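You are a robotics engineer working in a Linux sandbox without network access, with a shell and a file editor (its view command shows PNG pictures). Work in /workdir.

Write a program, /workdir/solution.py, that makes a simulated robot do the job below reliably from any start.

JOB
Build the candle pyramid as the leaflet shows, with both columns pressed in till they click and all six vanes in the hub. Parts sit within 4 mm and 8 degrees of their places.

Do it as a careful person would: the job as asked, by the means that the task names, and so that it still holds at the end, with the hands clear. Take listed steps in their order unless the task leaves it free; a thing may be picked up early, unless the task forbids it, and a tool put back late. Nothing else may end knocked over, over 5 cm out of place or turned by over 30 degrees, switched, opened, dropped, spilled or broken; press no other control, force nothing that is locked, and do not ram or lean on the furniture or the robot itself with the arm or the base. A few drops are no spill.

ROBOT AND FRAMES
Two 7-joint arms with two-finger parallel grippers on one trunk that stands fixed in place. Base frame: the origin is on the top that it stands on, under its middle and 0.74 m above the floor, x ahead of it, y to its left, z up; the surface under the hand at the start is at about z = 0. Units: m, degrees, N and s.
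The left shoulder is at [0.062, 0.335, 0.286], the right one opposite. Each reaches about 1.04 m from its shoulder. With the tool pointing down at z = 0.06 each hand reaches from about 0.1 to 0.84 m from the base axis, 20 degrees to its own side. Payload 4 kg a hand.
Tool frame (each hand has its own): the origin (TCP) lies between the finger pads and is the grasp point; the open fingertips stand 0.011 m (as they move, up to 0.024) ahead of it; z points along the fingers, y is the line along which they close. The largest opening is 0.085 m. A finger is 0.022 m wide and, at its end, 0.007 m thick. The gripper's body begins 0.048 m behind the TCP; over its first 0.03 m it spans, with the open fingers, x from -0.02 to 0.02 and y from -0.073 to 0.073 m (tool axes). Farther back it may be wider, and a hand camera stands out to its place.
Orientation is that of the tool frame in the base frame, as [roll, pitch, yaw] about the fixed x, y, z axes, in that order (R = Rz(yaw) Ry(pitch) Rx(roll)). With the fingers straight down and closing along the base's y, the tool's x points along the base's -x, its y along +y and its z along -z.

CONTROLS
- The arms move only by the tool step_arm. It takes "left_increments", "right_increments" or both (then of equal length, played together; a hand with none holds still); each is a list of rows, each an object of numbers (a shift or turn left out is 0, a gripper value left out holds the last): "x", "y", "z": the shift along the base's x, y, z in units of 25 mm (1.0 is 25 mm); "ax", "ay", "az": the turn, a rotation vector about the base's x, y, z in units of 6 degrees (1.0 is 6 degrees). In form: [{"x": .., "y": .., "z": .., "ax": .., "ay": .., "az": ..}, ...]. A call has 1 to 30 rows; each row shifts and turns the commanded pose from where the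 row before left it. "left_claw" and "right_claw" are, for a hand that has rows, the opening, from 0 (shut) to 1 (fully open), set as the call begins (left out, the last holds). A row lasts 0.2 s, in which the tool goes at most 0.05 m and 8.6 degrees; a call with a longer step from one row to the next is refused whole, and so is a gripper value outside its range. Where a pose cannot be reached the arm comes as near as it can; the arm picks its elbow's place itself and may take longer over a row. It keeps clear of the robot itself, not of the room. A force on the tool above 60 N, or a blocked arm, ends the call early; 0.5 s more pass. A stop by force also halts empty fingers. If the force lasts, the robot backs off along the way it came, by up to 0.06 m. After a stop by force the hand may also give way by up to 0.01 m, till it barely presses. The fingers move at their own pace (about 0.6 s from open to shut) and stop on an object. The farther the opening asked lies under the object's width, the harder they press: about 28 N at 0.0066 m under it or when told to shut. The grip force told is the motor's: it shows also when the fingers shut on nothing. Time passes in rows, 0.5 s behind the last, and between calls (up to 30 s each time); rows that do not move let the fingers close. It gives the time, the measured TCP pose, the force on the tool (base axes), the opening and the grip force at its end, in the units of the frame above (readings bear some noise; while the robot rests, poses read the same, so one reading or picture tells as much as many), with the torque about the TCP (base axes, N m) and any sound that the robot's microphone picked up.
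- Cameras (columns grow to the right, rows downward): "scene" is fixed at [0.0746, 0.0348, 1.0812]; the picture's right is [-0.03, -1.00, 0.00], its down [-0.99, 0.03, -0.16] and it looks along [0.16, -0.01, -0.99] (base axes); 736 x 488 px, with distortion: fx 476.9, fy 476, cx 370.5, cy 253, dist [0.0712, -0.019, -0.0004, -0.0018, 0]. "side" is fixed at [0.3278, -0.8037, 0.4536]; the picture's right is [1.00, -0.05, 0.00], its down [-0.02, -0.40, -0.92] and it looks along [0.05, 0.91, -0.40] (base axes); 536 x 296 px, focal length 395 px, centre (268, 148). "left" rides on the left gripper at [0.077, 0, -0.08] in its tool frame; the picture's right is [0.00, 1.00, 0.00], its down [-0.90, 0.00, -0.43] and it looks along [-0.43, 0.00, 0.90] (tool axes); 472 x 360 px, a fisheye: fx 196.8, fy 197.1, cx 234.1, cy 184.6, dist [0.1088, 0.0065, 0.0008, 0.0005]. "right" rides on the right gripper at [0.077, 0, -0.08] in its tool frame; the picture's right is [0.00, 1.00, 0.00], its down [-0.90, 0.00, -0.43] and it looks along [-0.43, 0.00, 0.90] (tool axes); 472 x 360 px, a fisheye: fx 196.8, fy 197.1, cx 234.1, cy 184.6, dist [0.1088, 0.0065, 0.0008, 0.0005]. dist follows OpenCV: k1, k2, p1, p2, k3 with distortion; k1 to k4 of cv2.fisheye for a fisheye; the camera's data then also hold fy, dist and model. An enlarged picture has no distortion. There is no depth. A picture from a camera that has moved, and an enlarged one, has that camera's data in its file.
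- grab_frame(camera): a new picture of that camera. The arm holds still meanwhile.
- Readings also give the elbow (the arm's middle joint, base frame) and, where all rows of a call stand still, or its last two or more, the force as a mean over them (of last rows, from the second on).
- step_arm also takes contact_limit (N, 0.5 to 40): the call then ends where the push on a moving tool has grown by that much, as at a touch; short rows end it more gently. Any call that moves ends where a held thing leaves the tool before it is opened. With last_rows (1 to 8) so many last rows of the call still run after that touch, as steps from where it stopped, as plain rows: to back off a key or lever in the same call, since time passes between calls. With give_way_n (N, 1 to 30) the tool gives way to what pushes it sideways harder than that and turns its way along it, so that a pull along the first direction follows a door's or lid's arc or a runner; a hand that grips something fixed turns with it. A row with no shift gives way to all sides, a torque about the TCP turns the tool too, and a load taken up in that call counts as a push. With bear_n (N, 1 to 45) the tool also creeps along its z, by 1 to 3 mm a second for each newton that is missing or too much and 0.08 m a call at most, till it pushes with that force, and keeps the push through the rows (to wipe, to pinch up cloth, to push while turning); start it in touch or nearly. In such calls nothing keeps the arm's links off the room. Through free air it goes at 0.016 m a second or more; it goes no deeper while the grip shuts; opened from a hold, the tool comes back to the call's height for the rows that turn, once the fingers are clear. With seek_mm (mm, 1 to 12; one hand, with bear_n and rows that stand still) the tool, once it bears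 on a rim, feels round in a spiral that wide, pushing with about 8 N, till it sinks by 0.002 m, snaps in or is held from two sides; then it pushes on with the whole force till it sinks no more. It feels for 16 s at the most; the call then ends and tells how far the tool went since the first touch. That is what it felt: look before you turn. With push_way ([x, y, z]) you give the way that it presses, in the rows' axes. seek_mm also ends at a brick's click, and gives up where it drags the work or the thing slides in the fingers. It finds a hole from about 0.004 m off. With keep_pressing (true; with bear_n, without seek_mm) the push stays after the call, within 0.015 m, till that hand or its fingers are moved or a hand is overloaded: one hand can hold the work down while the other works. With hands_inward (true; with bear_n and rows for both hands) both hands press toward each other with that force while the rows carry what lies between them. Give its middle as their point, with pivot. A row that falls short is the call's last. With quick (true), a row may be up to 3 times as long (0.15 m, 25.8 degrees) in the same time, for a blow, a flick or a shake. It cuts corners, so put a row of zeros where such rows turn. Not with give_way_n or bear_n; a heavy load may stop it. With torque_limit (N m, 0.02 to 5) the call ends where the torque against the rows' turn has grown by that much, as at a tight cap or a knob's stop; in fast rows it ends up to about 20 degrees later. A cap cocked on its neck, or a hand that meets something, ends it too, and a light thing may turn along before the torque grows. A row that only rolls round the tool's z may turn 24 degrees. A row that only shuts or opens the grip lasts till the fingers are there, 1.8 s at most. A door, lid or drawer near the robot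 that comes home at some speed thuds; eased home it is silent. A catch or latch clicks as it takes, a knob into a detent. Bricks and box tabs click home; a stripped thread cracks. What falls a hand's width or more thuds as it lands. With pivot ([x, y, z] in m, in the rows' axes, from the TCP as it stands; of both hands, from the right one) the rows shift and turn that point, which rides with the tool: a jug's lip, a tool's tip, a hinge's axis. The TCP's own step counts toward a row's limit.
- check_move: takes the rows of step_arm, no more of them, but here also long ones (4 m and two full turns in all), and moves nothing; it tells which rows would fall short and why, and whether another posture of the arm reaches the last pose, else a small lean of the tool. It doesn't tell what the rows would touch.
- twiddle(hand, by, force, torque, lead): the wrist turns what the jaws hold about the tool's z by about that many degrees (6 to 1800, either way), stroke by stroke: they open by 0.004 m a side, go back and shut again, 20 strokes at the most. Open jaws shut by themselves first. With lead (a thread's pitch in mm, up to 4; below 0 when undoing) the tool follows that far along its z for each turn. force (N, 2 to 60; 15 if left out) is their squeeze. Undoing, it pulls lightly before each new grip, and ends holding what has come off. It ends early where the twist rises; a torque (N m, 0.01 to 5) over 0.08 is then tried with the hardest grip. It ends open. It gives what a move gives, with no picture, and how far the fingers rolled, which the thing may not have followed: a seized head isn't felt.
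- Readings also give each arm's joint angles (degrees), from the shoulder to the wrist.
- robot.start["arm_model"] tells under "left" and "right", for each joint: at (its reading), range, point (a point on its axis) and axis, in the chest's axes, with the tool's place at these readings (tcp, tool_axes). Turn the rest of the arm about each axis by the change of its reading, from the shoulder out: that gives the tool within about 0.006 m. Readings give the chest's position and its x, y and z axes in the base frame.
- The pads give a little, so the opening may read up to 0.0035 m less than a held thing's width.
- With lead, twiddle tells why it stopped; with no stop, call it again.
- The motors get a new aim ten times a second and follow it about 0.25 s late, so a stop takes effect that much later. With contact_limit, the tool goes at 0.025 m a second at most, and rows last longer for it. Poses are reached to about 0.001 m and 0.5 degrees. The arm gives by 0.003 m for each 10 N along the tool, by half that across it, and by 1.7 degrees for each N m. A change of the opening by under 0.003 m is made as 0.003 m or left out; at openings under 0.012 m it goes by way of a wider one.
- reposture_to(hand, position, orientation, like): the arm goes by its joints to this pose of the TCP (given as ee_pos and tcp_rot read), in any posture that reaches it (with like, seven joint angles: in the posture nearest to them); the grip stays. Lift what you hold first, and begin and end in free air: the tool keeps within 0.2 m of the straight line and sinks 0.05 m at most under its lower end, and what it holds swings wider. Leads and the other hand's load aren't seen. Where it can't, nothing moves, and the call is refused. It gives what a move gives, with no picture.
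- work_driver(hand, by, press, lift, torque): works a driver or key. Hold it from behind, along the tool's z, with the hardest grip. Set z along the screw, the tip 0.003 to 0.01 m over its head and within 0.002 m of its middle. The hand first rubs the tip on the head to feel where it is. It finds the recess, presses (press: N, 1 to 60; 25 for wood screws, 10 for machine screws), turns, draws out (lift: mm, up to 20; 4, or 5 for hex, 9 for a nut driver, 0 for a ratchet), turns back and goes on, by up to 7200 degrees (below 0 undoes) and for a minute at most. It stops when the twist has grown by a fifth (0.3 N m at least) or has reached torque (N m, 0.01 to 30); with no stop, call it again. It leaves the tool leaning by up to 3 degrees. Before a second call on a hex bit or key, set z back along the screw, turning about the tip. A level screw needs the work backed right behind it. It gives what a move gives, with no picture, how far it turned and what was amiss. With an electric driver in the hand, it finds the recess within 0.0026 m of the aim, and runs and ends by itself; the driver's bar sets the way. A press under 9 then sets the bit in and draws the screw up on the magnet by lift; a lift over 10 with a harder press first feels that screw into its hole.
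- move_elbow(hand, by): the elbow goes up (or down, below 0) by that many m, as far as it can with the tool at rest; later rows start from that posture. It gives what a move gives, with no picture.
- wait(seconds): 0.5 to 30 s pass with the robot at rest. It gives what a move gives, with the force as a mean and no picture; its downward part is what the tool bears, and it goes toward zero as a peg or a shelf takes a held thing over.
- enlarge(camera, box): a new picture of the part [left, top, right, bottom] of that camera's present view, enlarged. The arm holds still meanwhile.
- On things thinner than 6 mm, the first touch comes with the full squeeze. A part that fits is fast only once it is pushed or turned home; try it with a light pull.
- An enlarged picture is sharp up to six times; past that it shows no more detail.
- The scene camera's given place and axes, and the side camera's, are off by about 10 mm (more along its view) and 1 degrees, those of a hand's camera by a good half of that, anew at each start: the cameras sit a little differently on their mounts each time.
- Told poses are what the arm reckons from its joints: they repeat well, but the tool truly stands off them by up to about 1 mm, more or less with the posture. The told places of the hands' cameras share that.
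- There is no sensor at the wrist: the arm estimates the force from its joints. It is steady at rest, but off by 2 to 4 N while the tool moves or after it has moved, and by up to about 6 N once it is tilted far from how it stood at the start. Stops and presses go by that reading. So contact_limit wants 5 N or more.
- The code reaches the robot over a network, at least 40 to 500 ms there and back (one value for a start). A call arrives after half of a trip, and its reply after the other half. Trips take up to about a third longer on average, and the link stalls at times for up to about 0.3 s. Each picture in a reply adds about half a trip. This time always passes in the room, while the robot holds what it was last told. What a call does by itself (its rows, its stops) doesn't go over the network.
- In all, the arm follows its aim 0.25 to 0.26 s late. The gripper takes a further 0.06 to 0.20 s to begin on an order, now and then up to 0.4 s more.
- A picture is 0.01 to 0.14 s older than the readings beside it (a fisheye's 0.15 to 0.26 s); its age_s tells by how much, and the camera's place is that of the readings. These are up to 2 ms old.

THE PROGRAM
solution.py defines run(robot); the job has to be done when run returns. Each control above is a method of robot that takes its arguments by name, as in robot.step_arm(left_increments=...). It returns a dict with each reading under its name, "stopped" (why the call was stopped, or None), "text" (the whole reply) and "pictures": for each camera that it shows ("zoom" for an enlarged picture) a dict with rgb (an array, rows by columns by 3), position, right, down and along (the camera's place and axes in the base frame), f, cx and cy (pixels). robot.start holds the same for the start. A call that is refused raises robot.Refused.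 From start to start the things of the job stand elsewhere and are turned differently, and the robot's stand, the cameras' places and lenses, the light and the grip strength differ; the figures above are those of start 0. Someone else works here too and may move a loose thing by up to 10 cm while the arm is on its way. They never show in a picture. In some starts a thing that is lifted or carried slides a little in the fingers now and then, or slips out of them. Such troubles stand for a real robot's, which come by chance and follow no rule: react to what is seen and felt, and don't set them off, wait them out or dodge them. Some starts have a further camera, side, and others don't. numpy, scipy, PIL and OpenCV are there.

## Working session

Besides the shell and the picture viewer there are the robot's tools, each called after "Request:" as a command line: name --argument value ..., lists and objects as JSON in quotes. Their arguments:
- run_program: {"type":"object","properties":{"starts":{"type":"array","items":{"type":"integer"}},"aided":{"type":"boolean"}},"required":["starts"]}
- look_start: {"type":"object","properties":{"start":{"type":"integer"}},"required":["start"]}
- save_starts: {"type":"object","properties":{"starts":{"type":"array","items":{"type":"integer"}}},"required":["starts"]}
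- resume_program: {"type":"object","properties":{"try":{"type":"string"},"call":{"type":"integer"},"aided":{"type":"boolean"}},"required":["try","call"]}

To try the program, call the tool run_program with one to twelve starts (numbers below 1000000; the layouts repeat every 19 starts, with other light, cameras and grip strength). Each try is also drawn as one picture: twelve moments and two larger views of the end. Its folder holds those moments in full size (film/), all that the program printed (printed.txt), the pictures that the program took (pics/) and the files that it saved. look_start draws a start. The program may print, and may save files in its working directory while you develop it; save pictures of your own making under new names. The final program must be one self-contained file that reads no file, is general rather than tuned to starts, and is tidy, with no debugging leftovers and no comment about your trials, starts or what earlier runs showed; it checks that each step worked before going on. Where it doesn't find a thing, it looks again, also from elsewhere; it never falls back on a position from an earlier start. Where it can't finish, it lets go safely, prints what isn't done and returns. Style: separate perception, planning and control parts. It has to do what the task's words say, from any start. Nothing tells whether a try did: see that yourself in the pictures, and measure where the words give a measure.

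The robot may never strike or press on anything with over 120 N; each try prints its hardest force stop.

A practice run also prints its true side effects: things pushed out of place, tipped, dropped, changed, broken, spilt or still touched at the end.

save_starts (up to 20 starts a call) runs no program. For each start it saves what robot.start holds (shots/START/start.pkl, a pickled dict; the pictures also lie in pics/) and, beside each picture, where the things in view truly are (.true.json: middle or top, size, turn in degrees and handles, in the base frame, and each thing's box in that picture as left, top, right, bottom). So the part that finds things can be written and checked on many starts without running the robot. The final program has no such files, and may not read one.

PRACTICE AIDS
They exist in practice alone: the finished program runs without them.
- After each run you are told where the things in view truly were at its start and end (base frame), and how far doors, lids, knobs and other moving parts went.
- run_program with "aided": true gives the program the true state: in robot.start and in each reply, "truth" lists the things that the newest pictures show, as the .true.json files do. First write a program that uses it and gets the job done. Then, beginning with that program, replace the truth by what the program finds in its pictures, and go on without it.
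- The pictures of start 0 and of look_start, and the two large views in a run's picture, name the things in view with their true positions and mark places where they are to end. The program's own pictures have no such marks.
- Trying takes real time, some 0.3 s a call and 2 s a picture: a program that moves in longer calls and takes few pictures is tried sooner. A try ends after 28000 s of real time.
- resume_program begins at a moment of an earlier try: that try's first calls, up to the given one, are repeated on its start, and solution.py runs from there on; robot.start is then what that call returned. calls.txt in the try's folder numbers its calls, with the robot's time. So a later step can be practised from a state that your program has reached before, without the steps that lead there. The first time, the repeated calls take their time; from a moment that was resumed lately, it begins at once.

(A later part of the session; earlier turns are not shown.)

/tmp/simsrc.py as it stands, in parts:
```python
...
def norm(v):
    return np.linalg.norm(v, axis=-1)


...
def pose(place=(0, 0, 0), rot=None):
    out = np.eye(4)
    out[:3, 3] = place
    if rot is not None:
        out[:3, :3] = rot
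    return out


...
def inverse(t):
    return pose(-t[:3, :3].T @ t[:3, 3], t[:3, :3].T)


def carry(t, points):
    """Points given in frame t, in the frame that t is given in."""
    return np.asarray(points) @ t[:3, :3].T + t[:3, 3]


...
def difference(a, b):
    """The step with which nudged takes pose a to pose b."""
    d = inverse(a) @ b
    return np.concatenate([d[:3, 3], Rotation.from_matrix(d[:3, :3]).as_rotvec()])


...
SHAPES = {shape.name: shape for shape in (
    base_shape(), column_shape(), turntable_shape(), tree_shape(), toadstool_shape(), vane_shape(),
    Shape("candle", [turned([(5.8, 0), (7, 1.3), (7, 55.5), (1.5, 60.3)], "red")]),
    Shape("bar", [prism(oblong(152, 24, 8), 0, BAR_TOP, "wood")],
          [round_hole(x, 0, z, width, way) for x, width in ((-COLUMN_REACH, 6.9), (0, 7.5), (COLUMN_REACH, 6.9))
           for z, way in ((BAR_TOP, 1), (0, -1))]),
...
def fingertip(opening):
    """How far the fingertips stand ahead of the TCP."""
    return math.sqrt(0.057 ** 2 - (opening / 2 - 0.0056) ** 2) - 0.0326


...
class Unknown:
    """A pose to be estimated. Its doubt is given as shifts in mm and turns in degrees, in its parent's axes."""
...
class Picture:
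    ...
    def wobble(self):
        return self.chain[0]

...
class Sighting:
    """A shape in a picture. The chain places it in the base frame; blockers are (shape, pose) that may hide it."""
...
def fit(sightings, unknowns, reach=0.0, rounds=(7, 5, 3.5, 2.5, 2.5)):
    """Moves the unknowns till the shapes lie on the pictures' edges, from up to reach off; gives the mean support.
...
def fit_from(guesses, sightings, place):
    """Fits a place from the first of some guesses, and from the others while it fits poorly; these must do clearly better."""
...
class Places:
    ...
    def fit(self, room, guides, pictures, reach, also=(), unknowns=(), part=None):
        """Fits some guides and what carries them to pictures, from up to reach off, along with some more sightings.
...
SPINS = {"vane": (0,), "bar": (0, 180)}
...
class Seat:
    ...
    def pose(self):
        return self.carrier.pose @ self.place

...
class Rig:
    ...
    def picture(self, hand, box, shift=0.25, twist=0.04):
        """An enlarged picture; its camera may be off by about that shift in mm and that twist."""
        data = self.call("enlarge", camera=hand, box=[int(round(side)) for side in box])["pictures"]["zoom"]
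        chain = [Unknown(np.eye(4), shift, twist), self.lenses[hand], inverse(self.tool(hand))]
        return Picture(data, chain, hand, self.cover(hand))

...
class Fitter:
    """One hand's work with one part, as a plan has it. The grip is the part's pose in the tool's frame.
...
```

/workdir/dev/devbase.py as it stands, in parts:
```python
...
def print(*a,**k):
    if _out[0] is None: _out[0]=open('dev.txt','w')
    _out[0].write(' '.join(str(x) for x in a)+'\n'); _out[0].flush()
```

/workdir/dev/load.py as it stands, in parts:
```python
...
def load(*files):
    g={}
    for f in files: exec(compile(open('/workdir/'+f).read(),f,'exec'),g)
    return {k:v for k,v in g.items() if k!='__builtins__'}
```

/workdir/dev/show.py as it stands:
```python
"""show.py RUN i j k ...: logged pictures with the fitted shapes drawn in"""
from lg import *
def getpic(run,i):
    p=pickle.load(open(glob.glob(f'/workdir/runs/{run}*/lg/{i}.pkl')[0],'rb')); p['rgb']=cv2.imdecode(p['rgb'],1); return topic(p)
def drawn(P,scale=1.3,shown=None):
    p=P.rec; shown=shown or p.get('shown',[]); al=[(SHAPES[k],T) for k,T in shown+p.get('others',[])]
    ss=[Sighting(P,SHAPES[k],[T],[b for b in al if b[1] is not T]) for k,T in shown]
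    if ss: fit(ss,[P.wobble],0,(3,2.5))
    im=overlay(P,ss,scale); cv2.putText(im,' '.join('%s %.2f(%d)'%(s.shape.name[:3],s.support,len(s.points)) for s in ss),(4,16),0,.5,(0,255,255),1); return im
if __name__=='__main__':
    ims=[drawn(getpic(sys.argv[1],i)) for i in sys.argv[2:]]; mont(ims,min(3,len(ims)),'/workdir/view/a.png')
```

View /workdir/view/a.png

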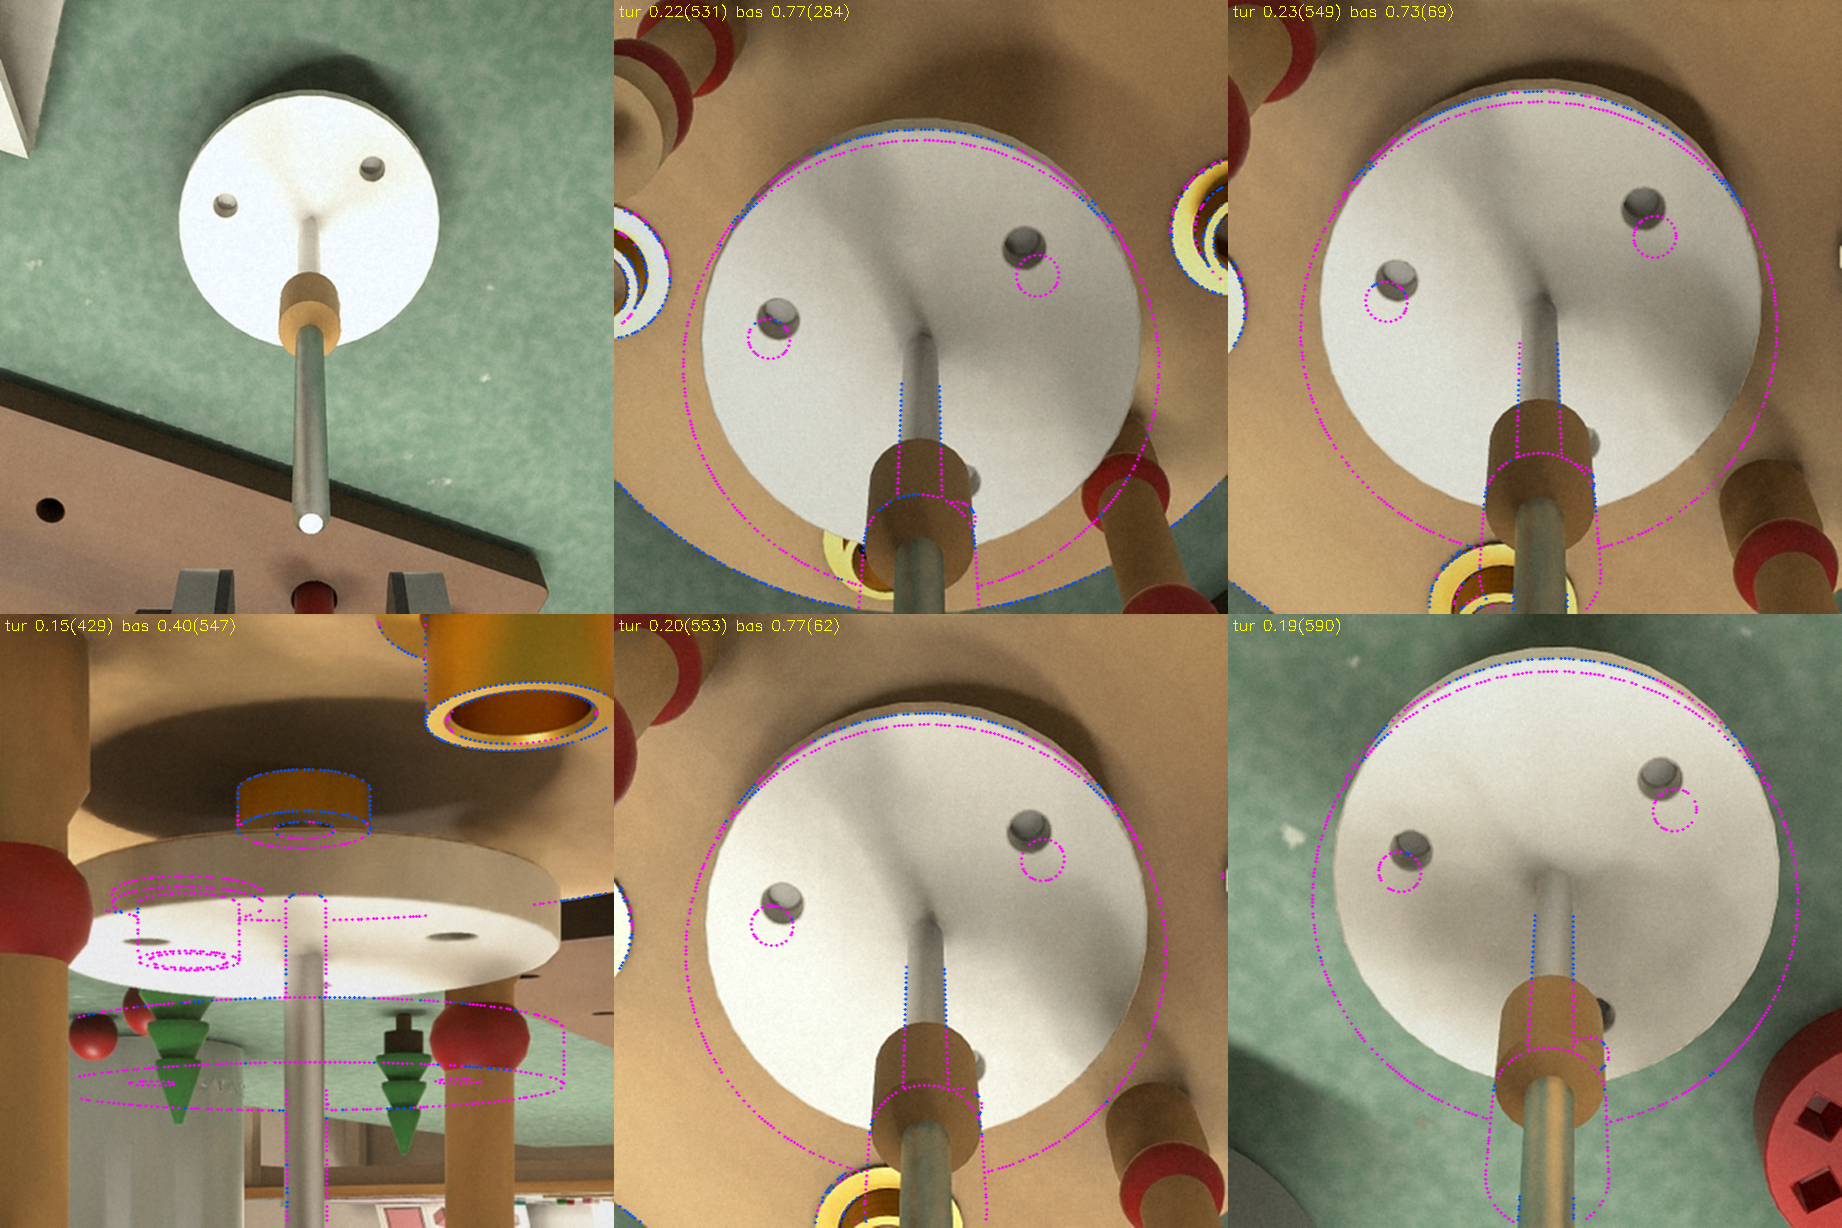

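```bash
cd /workdir; cat src/d_fit.py; cat dev/lg.py; cat dev/trace.py | head -120
```

```text
# ======================================================================================================================
# Perception 1: fitting shapes to the edges in pictures
# ======================================================================================================================

GLARE, SEEN = 0.8, 0.38


class Unknown:
    """A pose to be estimated. Its doubt is given as shifts in mm and turns in degrees, in its parent's axes."""

    def __init__(self, value, shift, twist):
        self.value, self.prior = value.copy(), value.copy()
        doubt = np.concatenate([np.broadcast_to(shift, 3) * MM, np.radians(np.broadcast_to(twist, 3))])
        self.weight = np.kron(np.eye(2), value[:3, :3]) / doubt[:, None]
        self.spread = np.linalg.inv(self.weight.T @ self.weight)

    def keep(self):
        """Makes what the last fit found the prior of the next one, with a little doubt added."""
        doubt = np.repeat([0.15 * MM, math.radians(0.03)], 3)
        self.prior, self.weight = self.value, np.linalg.cholesky(np.linalg.inv(self.spread + np.diag(doubt ** 2))).T


def through(chain):
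    """The product of a chain of poses and unknowns."""
    out = np.eye(4)
    for link in chain:
        out = out @ (link.value if isinstance(link, Unknown) else link)
    return out


class Picture:
    """A picture without distortion; its chain takes points of the base frame into the camera's frame.

    The chain's first link is the camera's wobble. The cover is the robot's own parts, as (shape, pose).
    """

    GRAIN = 100

    def __init__(self, data, chain, hand, cover=()):
        self.chain, self.hand, self.cover = chain, hand, list(cover)
        self.focal, self.centre = data["f"], np.array([data["cx"], data["cy"]])
        self.size = np.array(data["rgb"].shape[1::-1])
        self.smooth = cv2.GaussianBlur(data["rgb"].astype(np.int16) * self.GRAIN, (0, 0), 0.9)

    @property
    def wobble(self):
        return self.chain[0]

    @property
    def camera(self):
        return inverse(through(self.chain))

    def pixels(self, seen):
        """Where points of the camera's frame lie in the picture."""
        return self.focal * seen[..., :2] / np.maximum(seen[..., 2:], 1e-3) + self.centre

    def project(self, points):
        return self.pixels(carry(through(self.chain), points))

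    def shows(self, pixels, border=3):
        return ((pixels > border) & (pixels < self.size - 1 - border)).all(-1)

    def sample(self, pixels, image=None):
        grid = pixels.astype(np.float32)
        return cv2.remap(self.smooth if image is None else image, grid[..., 0], grid[..., 1], cv2.INTER_LINEAR,
                         borderMode=cv2.BORDER_REPLICATE) / np.float32(self.GRAIN)

    def flow(self):
        """Each pixel's edge as its doubled angle's cosine and sine, faded where it is weak, and its brightening."""
        image = cv2.GaussianBlur(self.smooth / np.float32(self.GRAIN), (0, 0), 0.9)
        gx, gy = (cv2.Sobel(image, cv2.CV_32F, *d) / 8 for d in ((1, 0), (0, 1)))
        xx, yy, xy = (gx * gx).sum(2), (gy * gy).sum(2), (gx * gy).sum(2)
        fade = 1 / (xx + yy + 6 * np.median(xx + yy) + 6)
        root = np.sqrt(fade / 3)
        flow = np.dstack([(xx - yy) * fade, 2 * xy * fade, gx.sum(2) * root, gy.sum(2) * root])
        return (flow * self.GRAIN).round().astype(np.int8)

    def covered(self):
        """A mask of what the robot's own parts hide."""
        mask = np.zeros(self.size[::-1], np.uint8)
        for shape, where in self.cover:
            for solid in shape.solids:
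                seen = carry(through(self.chain) @ where, solid.corners)
                if (seen[:, 2] > 0.01).sum() > 2:
                    cv2.fillConvexPoly(mask, cv2.convexHull(self.pixels(seen[seen[:, 2] > 0.01]).astype(np.int32)), 1)
        return cv2.dilate(mask, np.ones((9, 9), np.uint8)) > 0


class Sighting:
    """A shape in a picture. The chain places it in the base frame; blockers are (shape, pose) that may hide it."""

    def __init__(self, picture, shape, chain, blockers=()):
        self.picture, self.shape, self.chain = picture, shape, picture.chain + list(chain)
        eye, middle = picture.camera[:3, 3], carry(through(chain), shape.middle)[None]
        self.blockers = [(other, where) for other, where in [*picture.cover, *blockers] if len(
            near_rays(eye, middle, carry(where, other.middle), other.radius + shape.radius + 0.02))]
        self.offset = np.zeros(2)
        self.points = self.normals = self.targets = np.zeros((0, 3))
        self.support = 0.0

    def unblocked(self, points):
        """Which points of the base frame no blocker hides."""
        eye, clear = self.picture.camera[:3, 3], np.ones(len(points), bool)
        for other, where in self.blockers:
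            back = inverse(where)
            clear[clear] = ~other.hides(carry(back, eye), carry(back, points[clear]), 0.7 * MM)
        return clear

    def trace(self, spacing=4.0):
        """Chooses the edge points that the picture should show."""
        shape, picture, to_camera = self.shape, self.picture, through(self.chain)
        eye = inverse(to_camera)[:3, 3]
        index, kinds = shape.candidates(eye)
        seen = carry(to_camera, shape.points[index])
        pixels = picture.pixels(seen)
        keep = np.flatnonzero(picture.shows(pixels + self.offset) & (seen[:, 2] > 0.02))
        cells = (pixels[keep] // spacing).astype(int) @ [1, 4096] * 64 + shape.owner[index[keep]]
        keep = keep[np.unique(cells, return_index=True)[1]]
        keep = keep[~shape.hides(eye, shape.points[index[keep]], -0.04 * MM)]
        keep = keep[self.unblocked(carry(picture.camera, seen[keep]))]
        self.index, self.kinds, self.pixels = index[keep], kinds[keep], pixels[keep]
        self.points = shape.points[self.index]
        along, outward = (picture.pixels(carry(to_camera, self.points + 1e-4 * way[self.index])) - self.pixels
                          for way in (shape.tangents, shape.outward))
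        normals = unit(along[:, ::-1] * [1, -1])
        self.normals = normals * np.where((normals * outward).sum(1) < 0, -1, 1)[:, None]
        self.depth = np.median(seen[keep, 2]) if len(keep) else 1.0
        return len(keep)

    def agreement(self, shifts):
        """For each shift in pixels, how well the picture's edges lie along the shape's, from 0 to 1."""
        step = max(1, len(self.points) // 160)
        pixels, (nx, ny), kinds = self.pixels[::step], self.normals[::step].T, self.kinds[::step]
        flow = self.picture.sample(pixels[None] + shifts[:, None], self.picture.flow.astype(np.int16))
        along = np.maximum(flow[..., 0] * (nx * nx - ny * ny) + flow[..., 1] * 2 * nx * ny, 0) ** 2
        along *= (kinds != RIM) | (flow[..., 2] * nx + flow[..., 3] * ny > 0)
        weights = np.where(kinds == CREASE, 0.4, 1.0)
        return along @ weights / weights.sum()

    def slide(self, reach):
        """Finds the shift in the picture, of up to reach in metres, at which the edges agree best."""
        self.offset = np.zeros(2)
        if self.trace() < 12:
            return 0.0
        radius = min(reach * self.picture.focal / self.depth, 150)
        steps = np.arange(-(radius // 2.5), radius // 2.5 + 1) * 2.5
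        shifts = np.stack(np.meshgrid(steps, steps), -1).reshape(-1, 2)
        shifts = shifts[norm(shifts) <= radius + 1]
        scores = self.agreement(shifts) * (1 - 0.15 * (norm(shifts) / max(radius, 1)) ** 2)
        self.offset = shifts[scores.argmax()]
        return scores.max()

    def match(self, reach):
        """Looks along each edge point's normal, reach pixels either way, for the picture's edge."""
        if self.trace() < 12:
            self.points, self.support = self.points[:0], 0.0
            return
        steps = np.arange(-reach - 1, reach + 1.01, 0.5)
        starts, tangents = self.pixels + self.offset, self.normals[:, ::-1] * [1, -1]
        lines = starts[:, None] + steps[None, :, None] * self.normals[:, None]
        colours = sum(self.picture.sample(lines + k * tangents[:, None]) for k in (-1.5, 0, 1.5)) / 3
        change = colours[:, 2:] - colours[:, :-2]
        strength = norm(change) * ((self.kinds != RIM)[:, None] | (change.sum(2) > 0))
        peaks = (strength[:, 1:-1] >= strength[:, :-2]) & (strength[:, 1:-1] > strength[:, 2:])
        merit = peaks * np.sqrt(strength[:, 1:-1]) * np.exp(-0.5 * (steps[2:-2] / (0.7 * reach)) ** 2)
        best, rows = merit.argmax(1) + 1, np.arange(len(starts))
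        before, top, after = (strength[rows, best + k] for k in (-1, 0, 1))
        found = steps[best + 1] + 0.25 * (after - before) / np.maximum(2 * top - before - after, 1e-6)
        self.weights = (merit.max(1) > 0) * top ** 4 / (top ** 4 + 7.0 ** 4) * np.where(self.kinds == CREASE, 0.5, 1)
        self.targets = starts + np.clip(found, -reach, reach)[:, None] * self.normals
        self.offset = np.zeros(2)

    def errors(self):
        """How far each edge point is off its match, in pixels, and the derivatives by each unknown of the chain."""
        seen = carry(through(self.chain), self.points)
        errors = ((self.picture.pixels(seen) - self.targets) * self.normals).sum(1)
        flat = (self.normals * seen[:, :2]).sum(1) / seen[:, 2]
        slope = np.column_stack([self.normals, -flat]) * self.picture.focal / seen[:, 2:]
        derivatives = []
        for k, link in enumerate(self.chain):
            if isinstance(link, Unknown):
                local = slope @ through(self.chain[:k + 1])[:3, :3]
                arms = carry(through(self.chain[k + 1:]), self.points)
                derivatives.append((link, np.hstack([local, np.cross(arms, local)])))
        return errors, derivatives


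def fit(sightings, unknowns, reach=0.0, rounds=(7, 5, 3.5, 2.5, 2.5)):
    """Moves the unknowns till the shapes lie on the pictures' edges, from up to reach off; gives the mean support.

    Glare may swell or shrink a whole outline by about GLARE pixels, which says nothing about how far off it is.
    """
    columns = {id(unknown): slice(6 * k, 6 * k + 6) for k, unknown in enumerate(unknowns)}
    if reach:
        for sighting in sightings:
            sighting.slide(reach)
    for pixels in rounds:
        for sighting in sightings:
            sighting.match(pixels)
        for scale in (None, 0.4 * pixels, 0.3 * pixels, 0.3 * pixels):
            normal, pull = np.zeros((6 * len(unknowns),) * 2), np.zeros(6 * len(unknowns))
            for unknown in unknowns:
                at, information = columns[id(unknown)], unknown.weight.T @ unknown.weight
                normal[at, at] += information
                pull[at] += information @ difference(unknown.prior, unknown.value)
            for sighting in (s for s in sightings if len(s.points)):
                errors, derivatives = sighting.errors()
                if scale is None and pixels != rounds[0]:
                    scale = 0.4 * pixels
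                weights = sighting.weights / (1 + (errors / (scale or 1e3)) ** 2) ** 2
                weights = weights * 50 / (len(errors) + 50) / (0.22 * pixels) ** 2
                jacobian = np.zeros((len(errors), len(pull)))
                for unknown, derivative in derivatives:
                    if id(unknown) in columns:
                        jacobian[:, columns[id(unknown)]] += derivative
                outline = weights * (sighting.kinds == OUTLINE)
                swell, firmness = jacobian.T @ outline, outline.sum() + 1 / GLARE ** 2
                normal += jacobian.T @ (weights[:, None] * jacobian) - np.outer(swell, swell) / firmness
                pull += jacobian.T @ (weights * errors) - swell * (outline @ errors) / firmness
            spread = np.linalg.inv(normal)
            step = -spread @ pull
            for unknown in unknowns:
                at = columns[id(unknown)]
                unknown.value, unknown.spread = nudged(unknown.value, step[at]), spread[at, at]
    for sighting in (s for s in sightings if len(s.points)):
        close = np.abs(sighting.errors()[0]) < 1.2
        worth = np.where(sighting.kinds == CREASE, 0.5, 1)
        sighting.support = float(sighting.weights @ close / worth.sum())
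    return support_of(sightings)


def fit_from(guesses, sightings, place):
    """Fits a place from the first of some guesses, and from the others while it fits poorly; these must do clearly better."""
    unknowns, best, values = [place, *(sighting.picture.wobble for sighting in sightings)], -math.inf, None
    for k, guess in enumerate(guesses):
        if best < 0.65:
            for unknown in unknowns:
                unknown.value = guess if unknown is place else unknown.prior
            merit = fit(sightings, unknowns, 0.002) - 0.1 * bool(k)
            if merit > best:
                best, values = merit, [unknown.value for unknown in unknowns]
    for unknown, value in zip(unknowns, values):
        unknown.value = value


def support_of(sightings):
    """The share of the edges in view on which the pictures had an edge at the last fit."""
    counts = np.array([len(s.points) for s in sightings])
    return float(counts @ [s.support for s in sightings] / max(counts.sum(), 1))
import pickle,sys,glob
from load import load
globals().update(load(*sorted(f[9:] for f in glob.glob('/workdir/src/*.py')),'dev/tools.py'))
def getlog(run):
    D=pickle.load(open(f'/workdir/runs/{run}/log.pkl','rb'))
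    for p in D[0]: p['rgb']=cv2.imdecode(p['rgb'],1)
    return D
ARMS={}
def topic(p,lens=None,shift=.25,twist=.04):
    if not ARMS:
        st=pickle.load(open('/workdir/shots/0/start.pkl','rb')); ARMS.update({h:Arm(st['arm_model'][h],np.array(st['chest position'])) for h in HANDS})
    class R:
        arms=ARMS; tool=lambda s,h:p['T'][h]; joints=lambda s,h:p['q'][h]; opening=lambda s,h:p['opening'][h]
    P=Picture(p,[Unknown(np.eye(4),shift,twist),p['lens'] if lens is None else lens,inverse(p['T'][p['hand']])],p['hand'],Rig.cover(R(),p['hand'])); P.rec=p; P.rgb=p['rgb']; return P
import json
RUNS={2:'010_start2',**{k:f'011_start{k}' for k in (5,6,8,10,11,16,18)}}
NAMES={'base':'base','knob':'knob','turntable':'turntable','toadstool':'toadstool','tree':'tree','candle':'candle','bar':'bar','hub':'hub','wooden vane':'vane'}
def truth(k):
    out=[]
    for f in glob.glob(f'/workdir/shots/{k%19}/pics/*.true.json'):
        for t in json.load(open(f))['things']:
            kind=[v for n,v in NAMES.items() if n in t['name']][0]
            if not any(norm(np.array(t['centre'])-o[1])<.002 for o in out): out.append((kind,np.array(t['centre']),t['yaw'],t['tilt']))
    return out
import copy, os
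def mm(v): return (np.asarray(v)*1e3).round(1)
def wrapm(cls,name,after=None,before=None):
    f=getattr(cls,name)
    def g(self,*a,**k):
        c=before(self,*a,**k) if before else None
        r=f(self,*a,**k)
        if after: after(self,r,c,*a,**k)
        return r
    setattr(cls,name,g)
VERB=[2]
def T(rig): return 't%.0f c%d'%(rig.readings['t'],CALLS[0])
CPU=[0]
def a_plan(s,r,c,scout,p):
    print('\nPLAN',T(s.rig),p.part.kind,mm(p.part.middle),'lean %.0f'%lean(p.part.pose),p.hand,type(p.seat).__name__,'cost %.0f/%.0f'%(p.grasp.cost,p.cost),'tilt %.0f side %.0f'%(180-lean(p.part.pose@p.tool),heading((p.part.pose@p.tool)[:3,0])),'cpu %.0f'%time.process_time())
wrapm(Fitter,'__init__',a_plan)
wrapm(Scout,'confirm',lambda s,r,c,h,p:print(' confirm %.2f'%p.score,mm(p.middle-c[0]),'%.1f'%np.degrees(norm(difference(c[1],p.pose)[3:])),'pic',len(LOG)-1),lambda s,h,p:(TAG.__setitem__(0,'confirm'),p.middle,p.pose)[1:])
def a_meas(s,r,c,part,chain,stage,places,hands,reach,*a):
    P=through(chain)
    print(' meas',''.join(h[0] for h in hands),'sup %.2f %.2f %.2f'%r,'part',dd(c[0],P).round(1),'guide',dd(c[1],stage.pose).round(1),'off',mm(P[:3,3]-stage.pose[:3,3]),'%.1f'%np.degrees(norm(difference(stage.nearest(P),P)[3:])),'pic',len(LOG)-len(hands))
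    G=Places.under(stage.guides)
    for p in LOG[-len(hands):]: p['shown']=[(part.kind,P)]+[(g.kind,g.pose) for g in G]; p['others']=[(t.kind,t.pose) for t in s.room.things if t is not part and t not in G]; p['before']=c[0]
wrapm(Scout,'measure',a_meas,lambda s,part,chain,stage,*a:(TAG.__setitem__(0,'meas'),through(chain),stage.pose)[1:])
def a_insp(s,r,c,seats,*a):
    print('INSPECT',T(s.rig),'pics',c,'..',len(LOG)-1,'cpu %.0f'%time.process_time())
    for p in LOG[c:]: p['shown']=[(t.kind,t.pose) for t in s.room.things if t.lineage[0].kind=='base']; p['others']=[(t.kind,t.pose) for t in s.room.things if t.lineage[0].kind!='base']
    for q in seats:
        if q.part: print('   ',q.part.kind,dd(q.nearest(q.part.pose),q.part.pose).round(1),'%.2f'%q.part.score,q.pushes_due or '')
wrapm(Scout,'inspect',a_insp,lambda s,*a:(TAG.__setitem__(0,'inspect'),len(LOG))[1])
wrapm(Room,'lose',None,lambda s,t:print(' LOSE',t.kind,t.state,mm(t.middle)))
def a_watch(s,r,c,hand,part,stage,*a):
    d=s.rig.camera(other_hand(hand))[:3,3]-stage.mouths().mean(0); print(' watch',r,T(s.rig),'side %.0f (own %.0f) elev %.0f dist %.2f cpu %.1f'%(heading(d),heading(s.rig.tool(hand)[:3,0]),90-angle_between(d,Z),norm(d),time.process_time()-c))
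wrapm(Scout,'watch',a_watch,lambda s,*a:time.process_time())
wrapm(Fitter,'pick',lambda s,r,c:print(' picked',T(s.rig),'opening',mm(s.rig.opening(s.hand))))
def a_press(s,r,c,hand,goal,*a): print('  press',T(s),'asked',mm(goal[2,3]-c[2,3]),'got',mm(s.tool(hand)[:3,3]-c[:3,3]),'Fmax',FMAX[0],'F',s.force(hand),'tw' if a else '')
wrapm(Rig,'press',a_press,lambda s,hand,*a:s.tool(hand))
wrapm(Fitter,'_enter',lambda s,r,c,st:print(' entered',T(s.rig),'off',mm(s.part.pose[:3,3]-st.pose[:3,3])))
wrapm(Fitter,'insert',lambda s,r,c,st:print(' inserted',T(s.rig),'clicked',s.clicked,'off',mm(s.part.pose[:3,3]-st.pose[:3,3]),'F',s.rig.force(s.hand)))
wrapm(Mover,'park',lambda s,r,c,h,*a:print(' park',h,r,T(s.rig)))
def a_play(s,r,c,hand,stops,step,**k):
    if step==.0012: FMAX[0]=s.force(hand)
FMAX=[0]; wrapm(Rig,'_play',a_play)
def a_glide(s,r,c,hand,stops,step=.04,*a,**k):
    if VERB[0]>2 and stops and step<.02: print('    glide',mm(stops[-1][:3,3]-c[:3,3]),'miss',mm(s.tool(hand)[:3,3]-stops[-1][:3,3]),'%.2f'%np.degrees(norm(difference(stops[-1],s.tool(hand))[3:])),'F',s.force(hand))
wrapm(Rig,'glide',a_glide,lambda s,hand,*a,**k:s.tool(hand))
def a_survey(s,r,c,*a):
    print('SURVEY',T(s.rig),'lost',[t.kind for t in s.room.kit if t.state==LOST],' '.join('%s%.0f'%(t.kind[:2],100*t.score) for t in s.room.things),'cpu %.0f'%time.process_time())
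for n in('first_survey','survey','search'): wrapm(Scout,n,a_survey,lambda s,*a:TAG.__setitem__(0,'survey'))
def a_study(s,r,c,k,*a):
    print(' STUDY',T(s.rig),mm(k.middle),'lean %.0f heading %.0f'%(lean(k.pose),heading(k.pose[:3,2])),'pics',c,'..',len(LOG)-1)
    for p in LOG[c:]: p['shown']=[('knob',k.pose)]; p['others']=[(t.kind,t.pose) for t in s.room.things if t is not k]
wrapm(Scout,'_study_knob',a_study,lambda s,k,*a:len(LOG))
def state(job):
    """the world model, for resuming"""
    pack=lambda t:None if t is None else job.room.kit.index(t)
    return dict(kit=[(t.pose,t.score,t.state,None) for t in job.room.kit],walls=job.room.walls,clutter=job.room.clutter,lenses=job.rig.lenses,offsets=job.rig.offsets,mats=job.scout.mats,seats=[[pack(s.part) for s in g] for g in job.steps],readings={k:v for k,v in job.rig.readings.items() if k!='pictures'},call=CALLS[0])
def restore(job,S):
    kit=job.room.kit
    for t,(p,sc,st,c) in zip(kit,S['kit']): t.pose,t.score,t.state=p,sc,st
    job.room.walls,job.room.clutter,job.rig.lenses,job.rig.offsets,job.scout.mats=S['walls'],S['clutter'],S['lenses'],S['offsets'],S['mats']
    for g,ps in zip(job.steps,S['seats']):
        for s,p in zip(g,ps):
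            if p is not None: s.book(kit[p])
    CALLS[0]=S['call']; job.rig.aims={h:job.rig.tool(h) for h in HANDS}
def b_fit(s,*a):
    os.makedirs('st',exist_ok=True); S=state(s); S['clutter']=S['clutter'].astype(np.float32); pickle.dump(S,open('st/%d.pkl'%CALLS[0],'wb')); flush()
def flush():
    os.makedirs('lg',exist_ok=True)
    for i,p in enumerate(LOG):
        if p is not None: pickle.dump(p,open('lg/%d.pkl'%i,'wb')); LOG[i]=None
wrapm(Job,'advance',None,b_fit)
RESUME=None
if os.path.exists('/workdir/dev/resume.txt'): RESUME=open('/workdir/dev/resume.txt').read().split()
_run=run
def run(robot):
    t0=time.time()
    try:
        if RESUME:
            S=pickle.load(open(f'/workdir/runs/{RESUME[0]}/st/{RESUME[1]}.pkl','rb')); robot.start={**S['readings'],**robot.start}
            globals()['find_walls']=lambda d:S['walls']; robot.start['pictures']={'scene':None}
            Scout.first_survey=lambda s,*a:None
            _init=Job.__init__
            def init(s,*r): _init(s,*r); restore(s,S)
            Job.__init__=init
        _run(robot)
    except Exception: print(traceback.format_exc())
    flush(); print('END real %.0f cpu %.0f calls %d'%(time.time()-t0,time.process_time(),CALLS[0]))
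```

```bash
cd /workdir/dev; cat > /tmp/t.py <<'EOF'
from show import *
import time
for idx in ([48],[49,50],[55]):
    Ps=[getpic('028_start57',i) for i in idx]
    p=Ps[0].rec; tool=p['T'][p['hand']]; before=getpic('028_start57',48).rec['before']; t48=getpic('028_start57',48).rec['T'][p['hand']]
    grip=inverse(t48)@before
    pads=pose((fingertip(0.006)-0.006)*Z)
    for extra in ([],[pose(0.004*s*Z) for s in (3,4,5,6)],[pose(0.004*s*Z) for s in (3.5,5,6.5)]):
        slip=Unknown(pads,(2,.3,2),(3,5,1.5)); chain=[tool,slip,inverse(pads)@grip]
        al=[(SHAPES[k],T) for k,T in p['shown'][1:]+p['others']]
        own=[Sighting(P,SHAPES['turntable'],chain,al) for P in Ps]
        for P in Ps: P.wobble.value=np.eye(4)
        t=time.process_time()
        fit_from([slip.value]+[pads@s for s in Fitter.SLIPS+extra],own,slip)
        s=fit(own,[slip]+[P.wobble for P in Ps],0.002)
        print(idx,len(extra),'%.2f'%s,(difference(pads,slip.value)*[1e3,1e3,1e3,57,57,57]).round(1),'%.1f s'%(time.process_time()-t))
EOF
PYTHONPATH=.:$PYTHONPATH python3 /tmp/t.py
```

```text
[48] 0 0.22 [ 1.   0.   0.8 -0.4  1.   0.7] 0.4 s
[48] 4 0.22 [ 1.   0.   0.8 -0.4  1.   0.7] 0.5 s
[48] 3 0.22 [ 1.   0.   0.8 -0.4  1.   0.7] 0.5 s
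[49, 50] 0 0.26 [ 1.3 -0.1  1.5  0.1  0.3  0.3] 0.9 s
[49, 50] 4 0.79 [ 1.6 -0.2 21.7 -0.1 -0.4 -1. ] 1.1 s
[49, 50] 3 0.79 [ 1.6 -0.2 21.7 -0.1 -0.4 -1. ] 1.0 s
[55] 0 0.23 [ 0.7  0.   0.7 -1.1  2.   0.3] 0.4 s
[55] 4 0.23 [ 0.7  0.   0.7 -1.1  2.   0.3] 0.4 s
[55] 3 0.23 [ 0.7  0.   0.7 -1.1  2.   0.3] 0.4 s
```

```bash
cd /workdir/dev; cat > /tmp/t.py <<'EOF'
from show import *
import time,os
def fit_from2(guesses, sightings, place):
    unknowns, best, values = [place, *(sighting.picture.wobble for sighting in sightings)], -math.inf, None
    for k, guess in enumerate(guesses):
        if best < 0.65:
            place.prior = guess
            for unknown in unknowns:
                unknown.value = unknown.prior
            merit = fit(sightings, unknowns, 0.002) - 0.1 * bool(k)
            if merit > best:
                best, prior, values = merit, guess, [unknown.value for unknown in unknowns]
    place.prior = prior
    for unknown, value in zip(unknowns, values):
        unknown.value = value
for run in sys.argv[1:]:
    n=len(glob.glob(f'/workdir/runs/{run}/lg/*.pkl')); recs=[pickle.load(open(f'/workdir/runs/{run}/lg/{i}.pkl','rb')) for i in range(n)]
    i=0; cnt=0
    while i<n:
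        if 'before' not in recs[i]: i+=1; continue
        idx=[i]
        if i+1<n and 'before' in recs[i+1] and np.allclose(recs[i+1]['before'],recs[i]['before']) and recs[i+1]['hand']!=recs[i]['hand']: idx.append(i+1)
        i=idx[-1]+1; p=recs[idx[0]]; kind=p['shown'][0][0]; w=p['opening'][p['hand']]
        tool=p['T'][p['hand']]; grip=inverse(tool)@p['before']
        if norm(carry(grip,SHAPES[kind].skin)).min()>0.012 : continue
        Ps=[getpic(run,j) for j in idx]; pads=pose((fingertip(w)-0.006)*Z); out=[]
        for f,extra in ((fit_from,[]),(fit_from2,[pose(0.004*s*Z) for s in (3,4,5,6)])):
            slip=Unknown(pads,(2,.3,2),(3 if kind in SPINS else 1,5,1.5)); chain=[tool,slip,inverse(pads)@grip]
            al=[(SHAPES[k],T) for k,T in p['shown'][1:]+p['others']]
            for P in Ps: P.wobble.value=np.eye(4)
            own=[Sighting(P,SHAPES[kind],chain,al) for P in Ps]
            if not out:
                s0=fit(own,[slip]+[P.wobble for P in Ps],0.002)
                if s0>=0.65: break
                slip.value=pads
            f([pads]+[pads@s for s in Fitter.SLIPS+extra],own,slip)
            s=fit(own,[slip]+[P.wobble for P in Ps],0.002)
            out.append((s,(difference(pads,slip.value)*[1e3,1e3,1e3,57,57,57]).round(1)))
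        cnt+=1
        if out and np.abs(out[0][1]-out[1][1]).max()>0.5: print(run,idx,kind,'first %.2f'%s0,*['| %.2f %s'%o for o in out],flush=True)
    print(run,cnt,'measures',flush=True)
EOF
(PYTHONPATH=.:$PYTHONPATH python3 /tmp/t.py 028_start57 028_start63 028_start45 027_start38 027_start40 027_start41 > /tmp/o1.txt 2>&1 &
PYTHONPATH=.:$PYTHONPATH python3 /tmp/t.py 028_start73 028_start74 028_start65 027_start42 027_start43 027_start44 > /tmp/o2.txt 2>&1; wait); cat /tmp/o1.txt /tmp/o2.txt
```

```text
028_start57 [48] turntable first 0.23 | 0.22 [ 1.   0.   0.7 -0.4  0.9  0.7] | 0.77 [ 0.5  0.1 23.4 -0.4  0.2 -1.1]
028_start57 [49, 50] turntable first 0.27 | 0.27 [ 1.3 -0.1  1.5  0.1  0.4  0.4] | 0.80 [ 1.4 -0.2 22.2 -0.1 -0.4 -1. ]
028_start57 [51, 52] turntable first 0.19 | 0.20 [0.3 0.  1.2 0.1 0.7 0.4] | 0.74 [ 1.1 -0.  22.4 -0.2 -0.3 -1.3]
028_start57 [53, 54] turntable first 0.19 | 0.19 [ 0.8 -0.1 -1.   0.1  0.6  0.3] | 0.82 [ 1.4 -0.3 22.  -0.  -0.6 -1.4]
028_start57 [55, 56] turntable first 0.08 | 0.21 [ 0.4  0.  -0.8 -1.1  2.2 -0.1] | 0.79 [ 2.1 -0.  21.6 -1.   0.7 -0.8]
028_start57 48 measures
028_start63 42 measures
028_start45 42 measures
027_start38 43 measures
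027_start40 41 measures
027_start41 44 measures
028_start73 36 measures
028_start74 41 measures
028_start65 [57, 58] toadstool first 0.55 | 0.78 [ 1.8  0.5 -2.   0.1 -0.7  0.2] | 0.55 [-0.3  0.   0.3 -0.   0.2 -0.1]
028_start65 38 measures
027_start42 39 measures
027_start43 43 measures
027_start44 12 measures
```

```bash
cd /workdir/dev; sed -i 's/merit = fit(sightings, unknowns, 0.002) - 0.1 \* bool(k)/merit = fit(sightings, unknowns, 0.003 if k else 0.002) - 0.1 * bool(k)/' /tmp/t.py
sed -i 's/f(\[pads\]+\[pads@s/f([pads,pads]+[pads@s/' /tmp/t.py
(PYTHONPATH=.:$PYTHONPATH python3 /tmp/t.py 028_start57 028_start63 028_start45 027_start38 027_start40 027_start41 023_start50 023_start53 023_start54 > /tmp/o1.txt 2>&1 &
PYTHONPATH=.:$PYTHONPATH python3 /tmp/t.py 028_start73 028_start74 028_start65 027_start42 027_start43 027_start44 023_start55 023_start56 023_start39 > /tmp/o2.txt 2>&1; wait); cat /tmp/o1.txt /tmp/o2.txt; grep -n -B6 -A6 "pic 57" ../runs/028_start65/dev.txt
```

```text
028_start57 [48] turntable first 0.23 | 0.22 [ 1.   0.   0.7 -0.4  0.9  0.7] | 0.77 [ 0.5  0.1 23.4 -0.4  0.2 -1.1]
028_start57 [49, 50] turntable first 0.27 | 0.27 [ 1.3 -0.1  1.5  0.1  0.4  0.4] | 0.80 [ 1.4 -0.2 22.2 -0.1 -0.4 -1. ]
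028_start57 [51, 52] turntable first 0.19 | 0.20 [0.3 0.  1.2 0.1 0.7 0.4] | 0.74 [ 1.1 -0.  22.4 -0.2 -0.3 -1.3]
028_start57 [53, 54] turntable first 0.19 | 0.19 [ 0.8 -0.1 -1.   0.1  0.6  0.3] | 0.82 [ 1.4 -0.3 22.  -0.  -0.6 -1.4]
028_start57 [55, 56] turntable first 0.08 | 0.21 [ 0.4  0.  -0.8 -1.1  2.2 -0.1] | 0.77 [ 2.1 -0.  21.5 -1.   0.7 -0.9]
028_start57 48 measures
028_start63 42 measures
028_start45 42 measures
027_start38 [58, 59] tree first 0.56 | 0.56 [ 1.   0.1 -0.2 -0.4  2.4  0.3] | 0.75 [-0.4 -0.1  0.5  0.1 -0.2  0. ]
027_start38 43 measures
027_start40 41 measures
027_start41 44 measures
023_start50 35 measures
023_start53 41 measures
023_start54 27 measures
028_start73 36 measures
028_start74 41 measures
028_start65 38 measures
027_start42 39 measures
027_start43 43 measures
027_start44 12 measures
023_start55 [29] column first 0.61 | 0.62 [ 4.5 -0.1  2.4 -0.1 -1.1  0.1] | 0.87 [ 2.6 -0.1  5.8 -0.1 -0.6  0.1]
023_start55 [63] toadstool first 0.33 | 0.44 [-1.  -0.6 -0.5  2.7  0.7 -3. ] | 0.54 [-3.1 -0.8  3.3  1.9  0.6 -2.2]
023_start55 [133, 134] knob first 0.45 | 0.47 [-1.  -0.1  0.6 -0.1 -2.2 -0. ] | 0.63 [-0.8 -0.1  0.2 -0.1 -9.8  0. ]
023_start55 37 measures
023_start56 46 measures
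023_start39 39 measures
56-PLAN t278 c152 toadstool [419.5  51.4  27.1] lean 0 right Seat cost 0/52 tilt 25 side -64 cpu 41
57- park left True t283 c153
58- confirm 0.79 [0.3 1.  0.1] 0.7 pic 55
59- picked t299 c161 opening 20.4
60- meas r sup 0.86 0.95 0.84 part [ 0.8 -0.5  0.5  1.  -0.5  0.4] guide [ 0.8 -1.5  0.6  0.4  0.2  0.2] off [-2.5 -0.  76.6] 1.2 pic 56
61- watch True t322 c168 side 39 (own 179) elev 27 dist 0.28 cpu 0.6
62: meas rl sup 0.85 0.85 0.83 part [ 0.3 -0.4 -0.   0.  -0.   0.1] guide [ 0.   0.1 -0.  -0.2 -0.1  0. ] off [-0.1 -0.  19.2] 0.1 pic 57
63- meas rl sup 0.73 0.71 0.74 part [-0.   0.  -0.   0.1  0.  -0. ] guide [ 0.   0.1  0.2 -0.  -0.  -0. ] off [0.1 0.  9.8] 0.1 pic 59
64-  press t329 c176 asked -5.2 got [ 0.3  0.3 -5. ] Fmax [-0.8  0.6  0.9] F [-0.8  0.6  0.9] 
65- entered t329 c176 off [0.5 0.3 3.7]
66-  press t331 c177 asked -3.9 got [-0.6  0.  -3.7] Fmax [-1.   1.2  3.2] F [-1.   1.2  3.2] 
67-  press t334 c179 asked -3.2 got [0.4 0.  0.1] Fmax [-2.7  0.4  8.9] F [-1.8  1.2  3.3] 
68- inserted t334 c179 clicked False off [0.3 0.4 0.1] F [-1.8  1.2  3.3]
```

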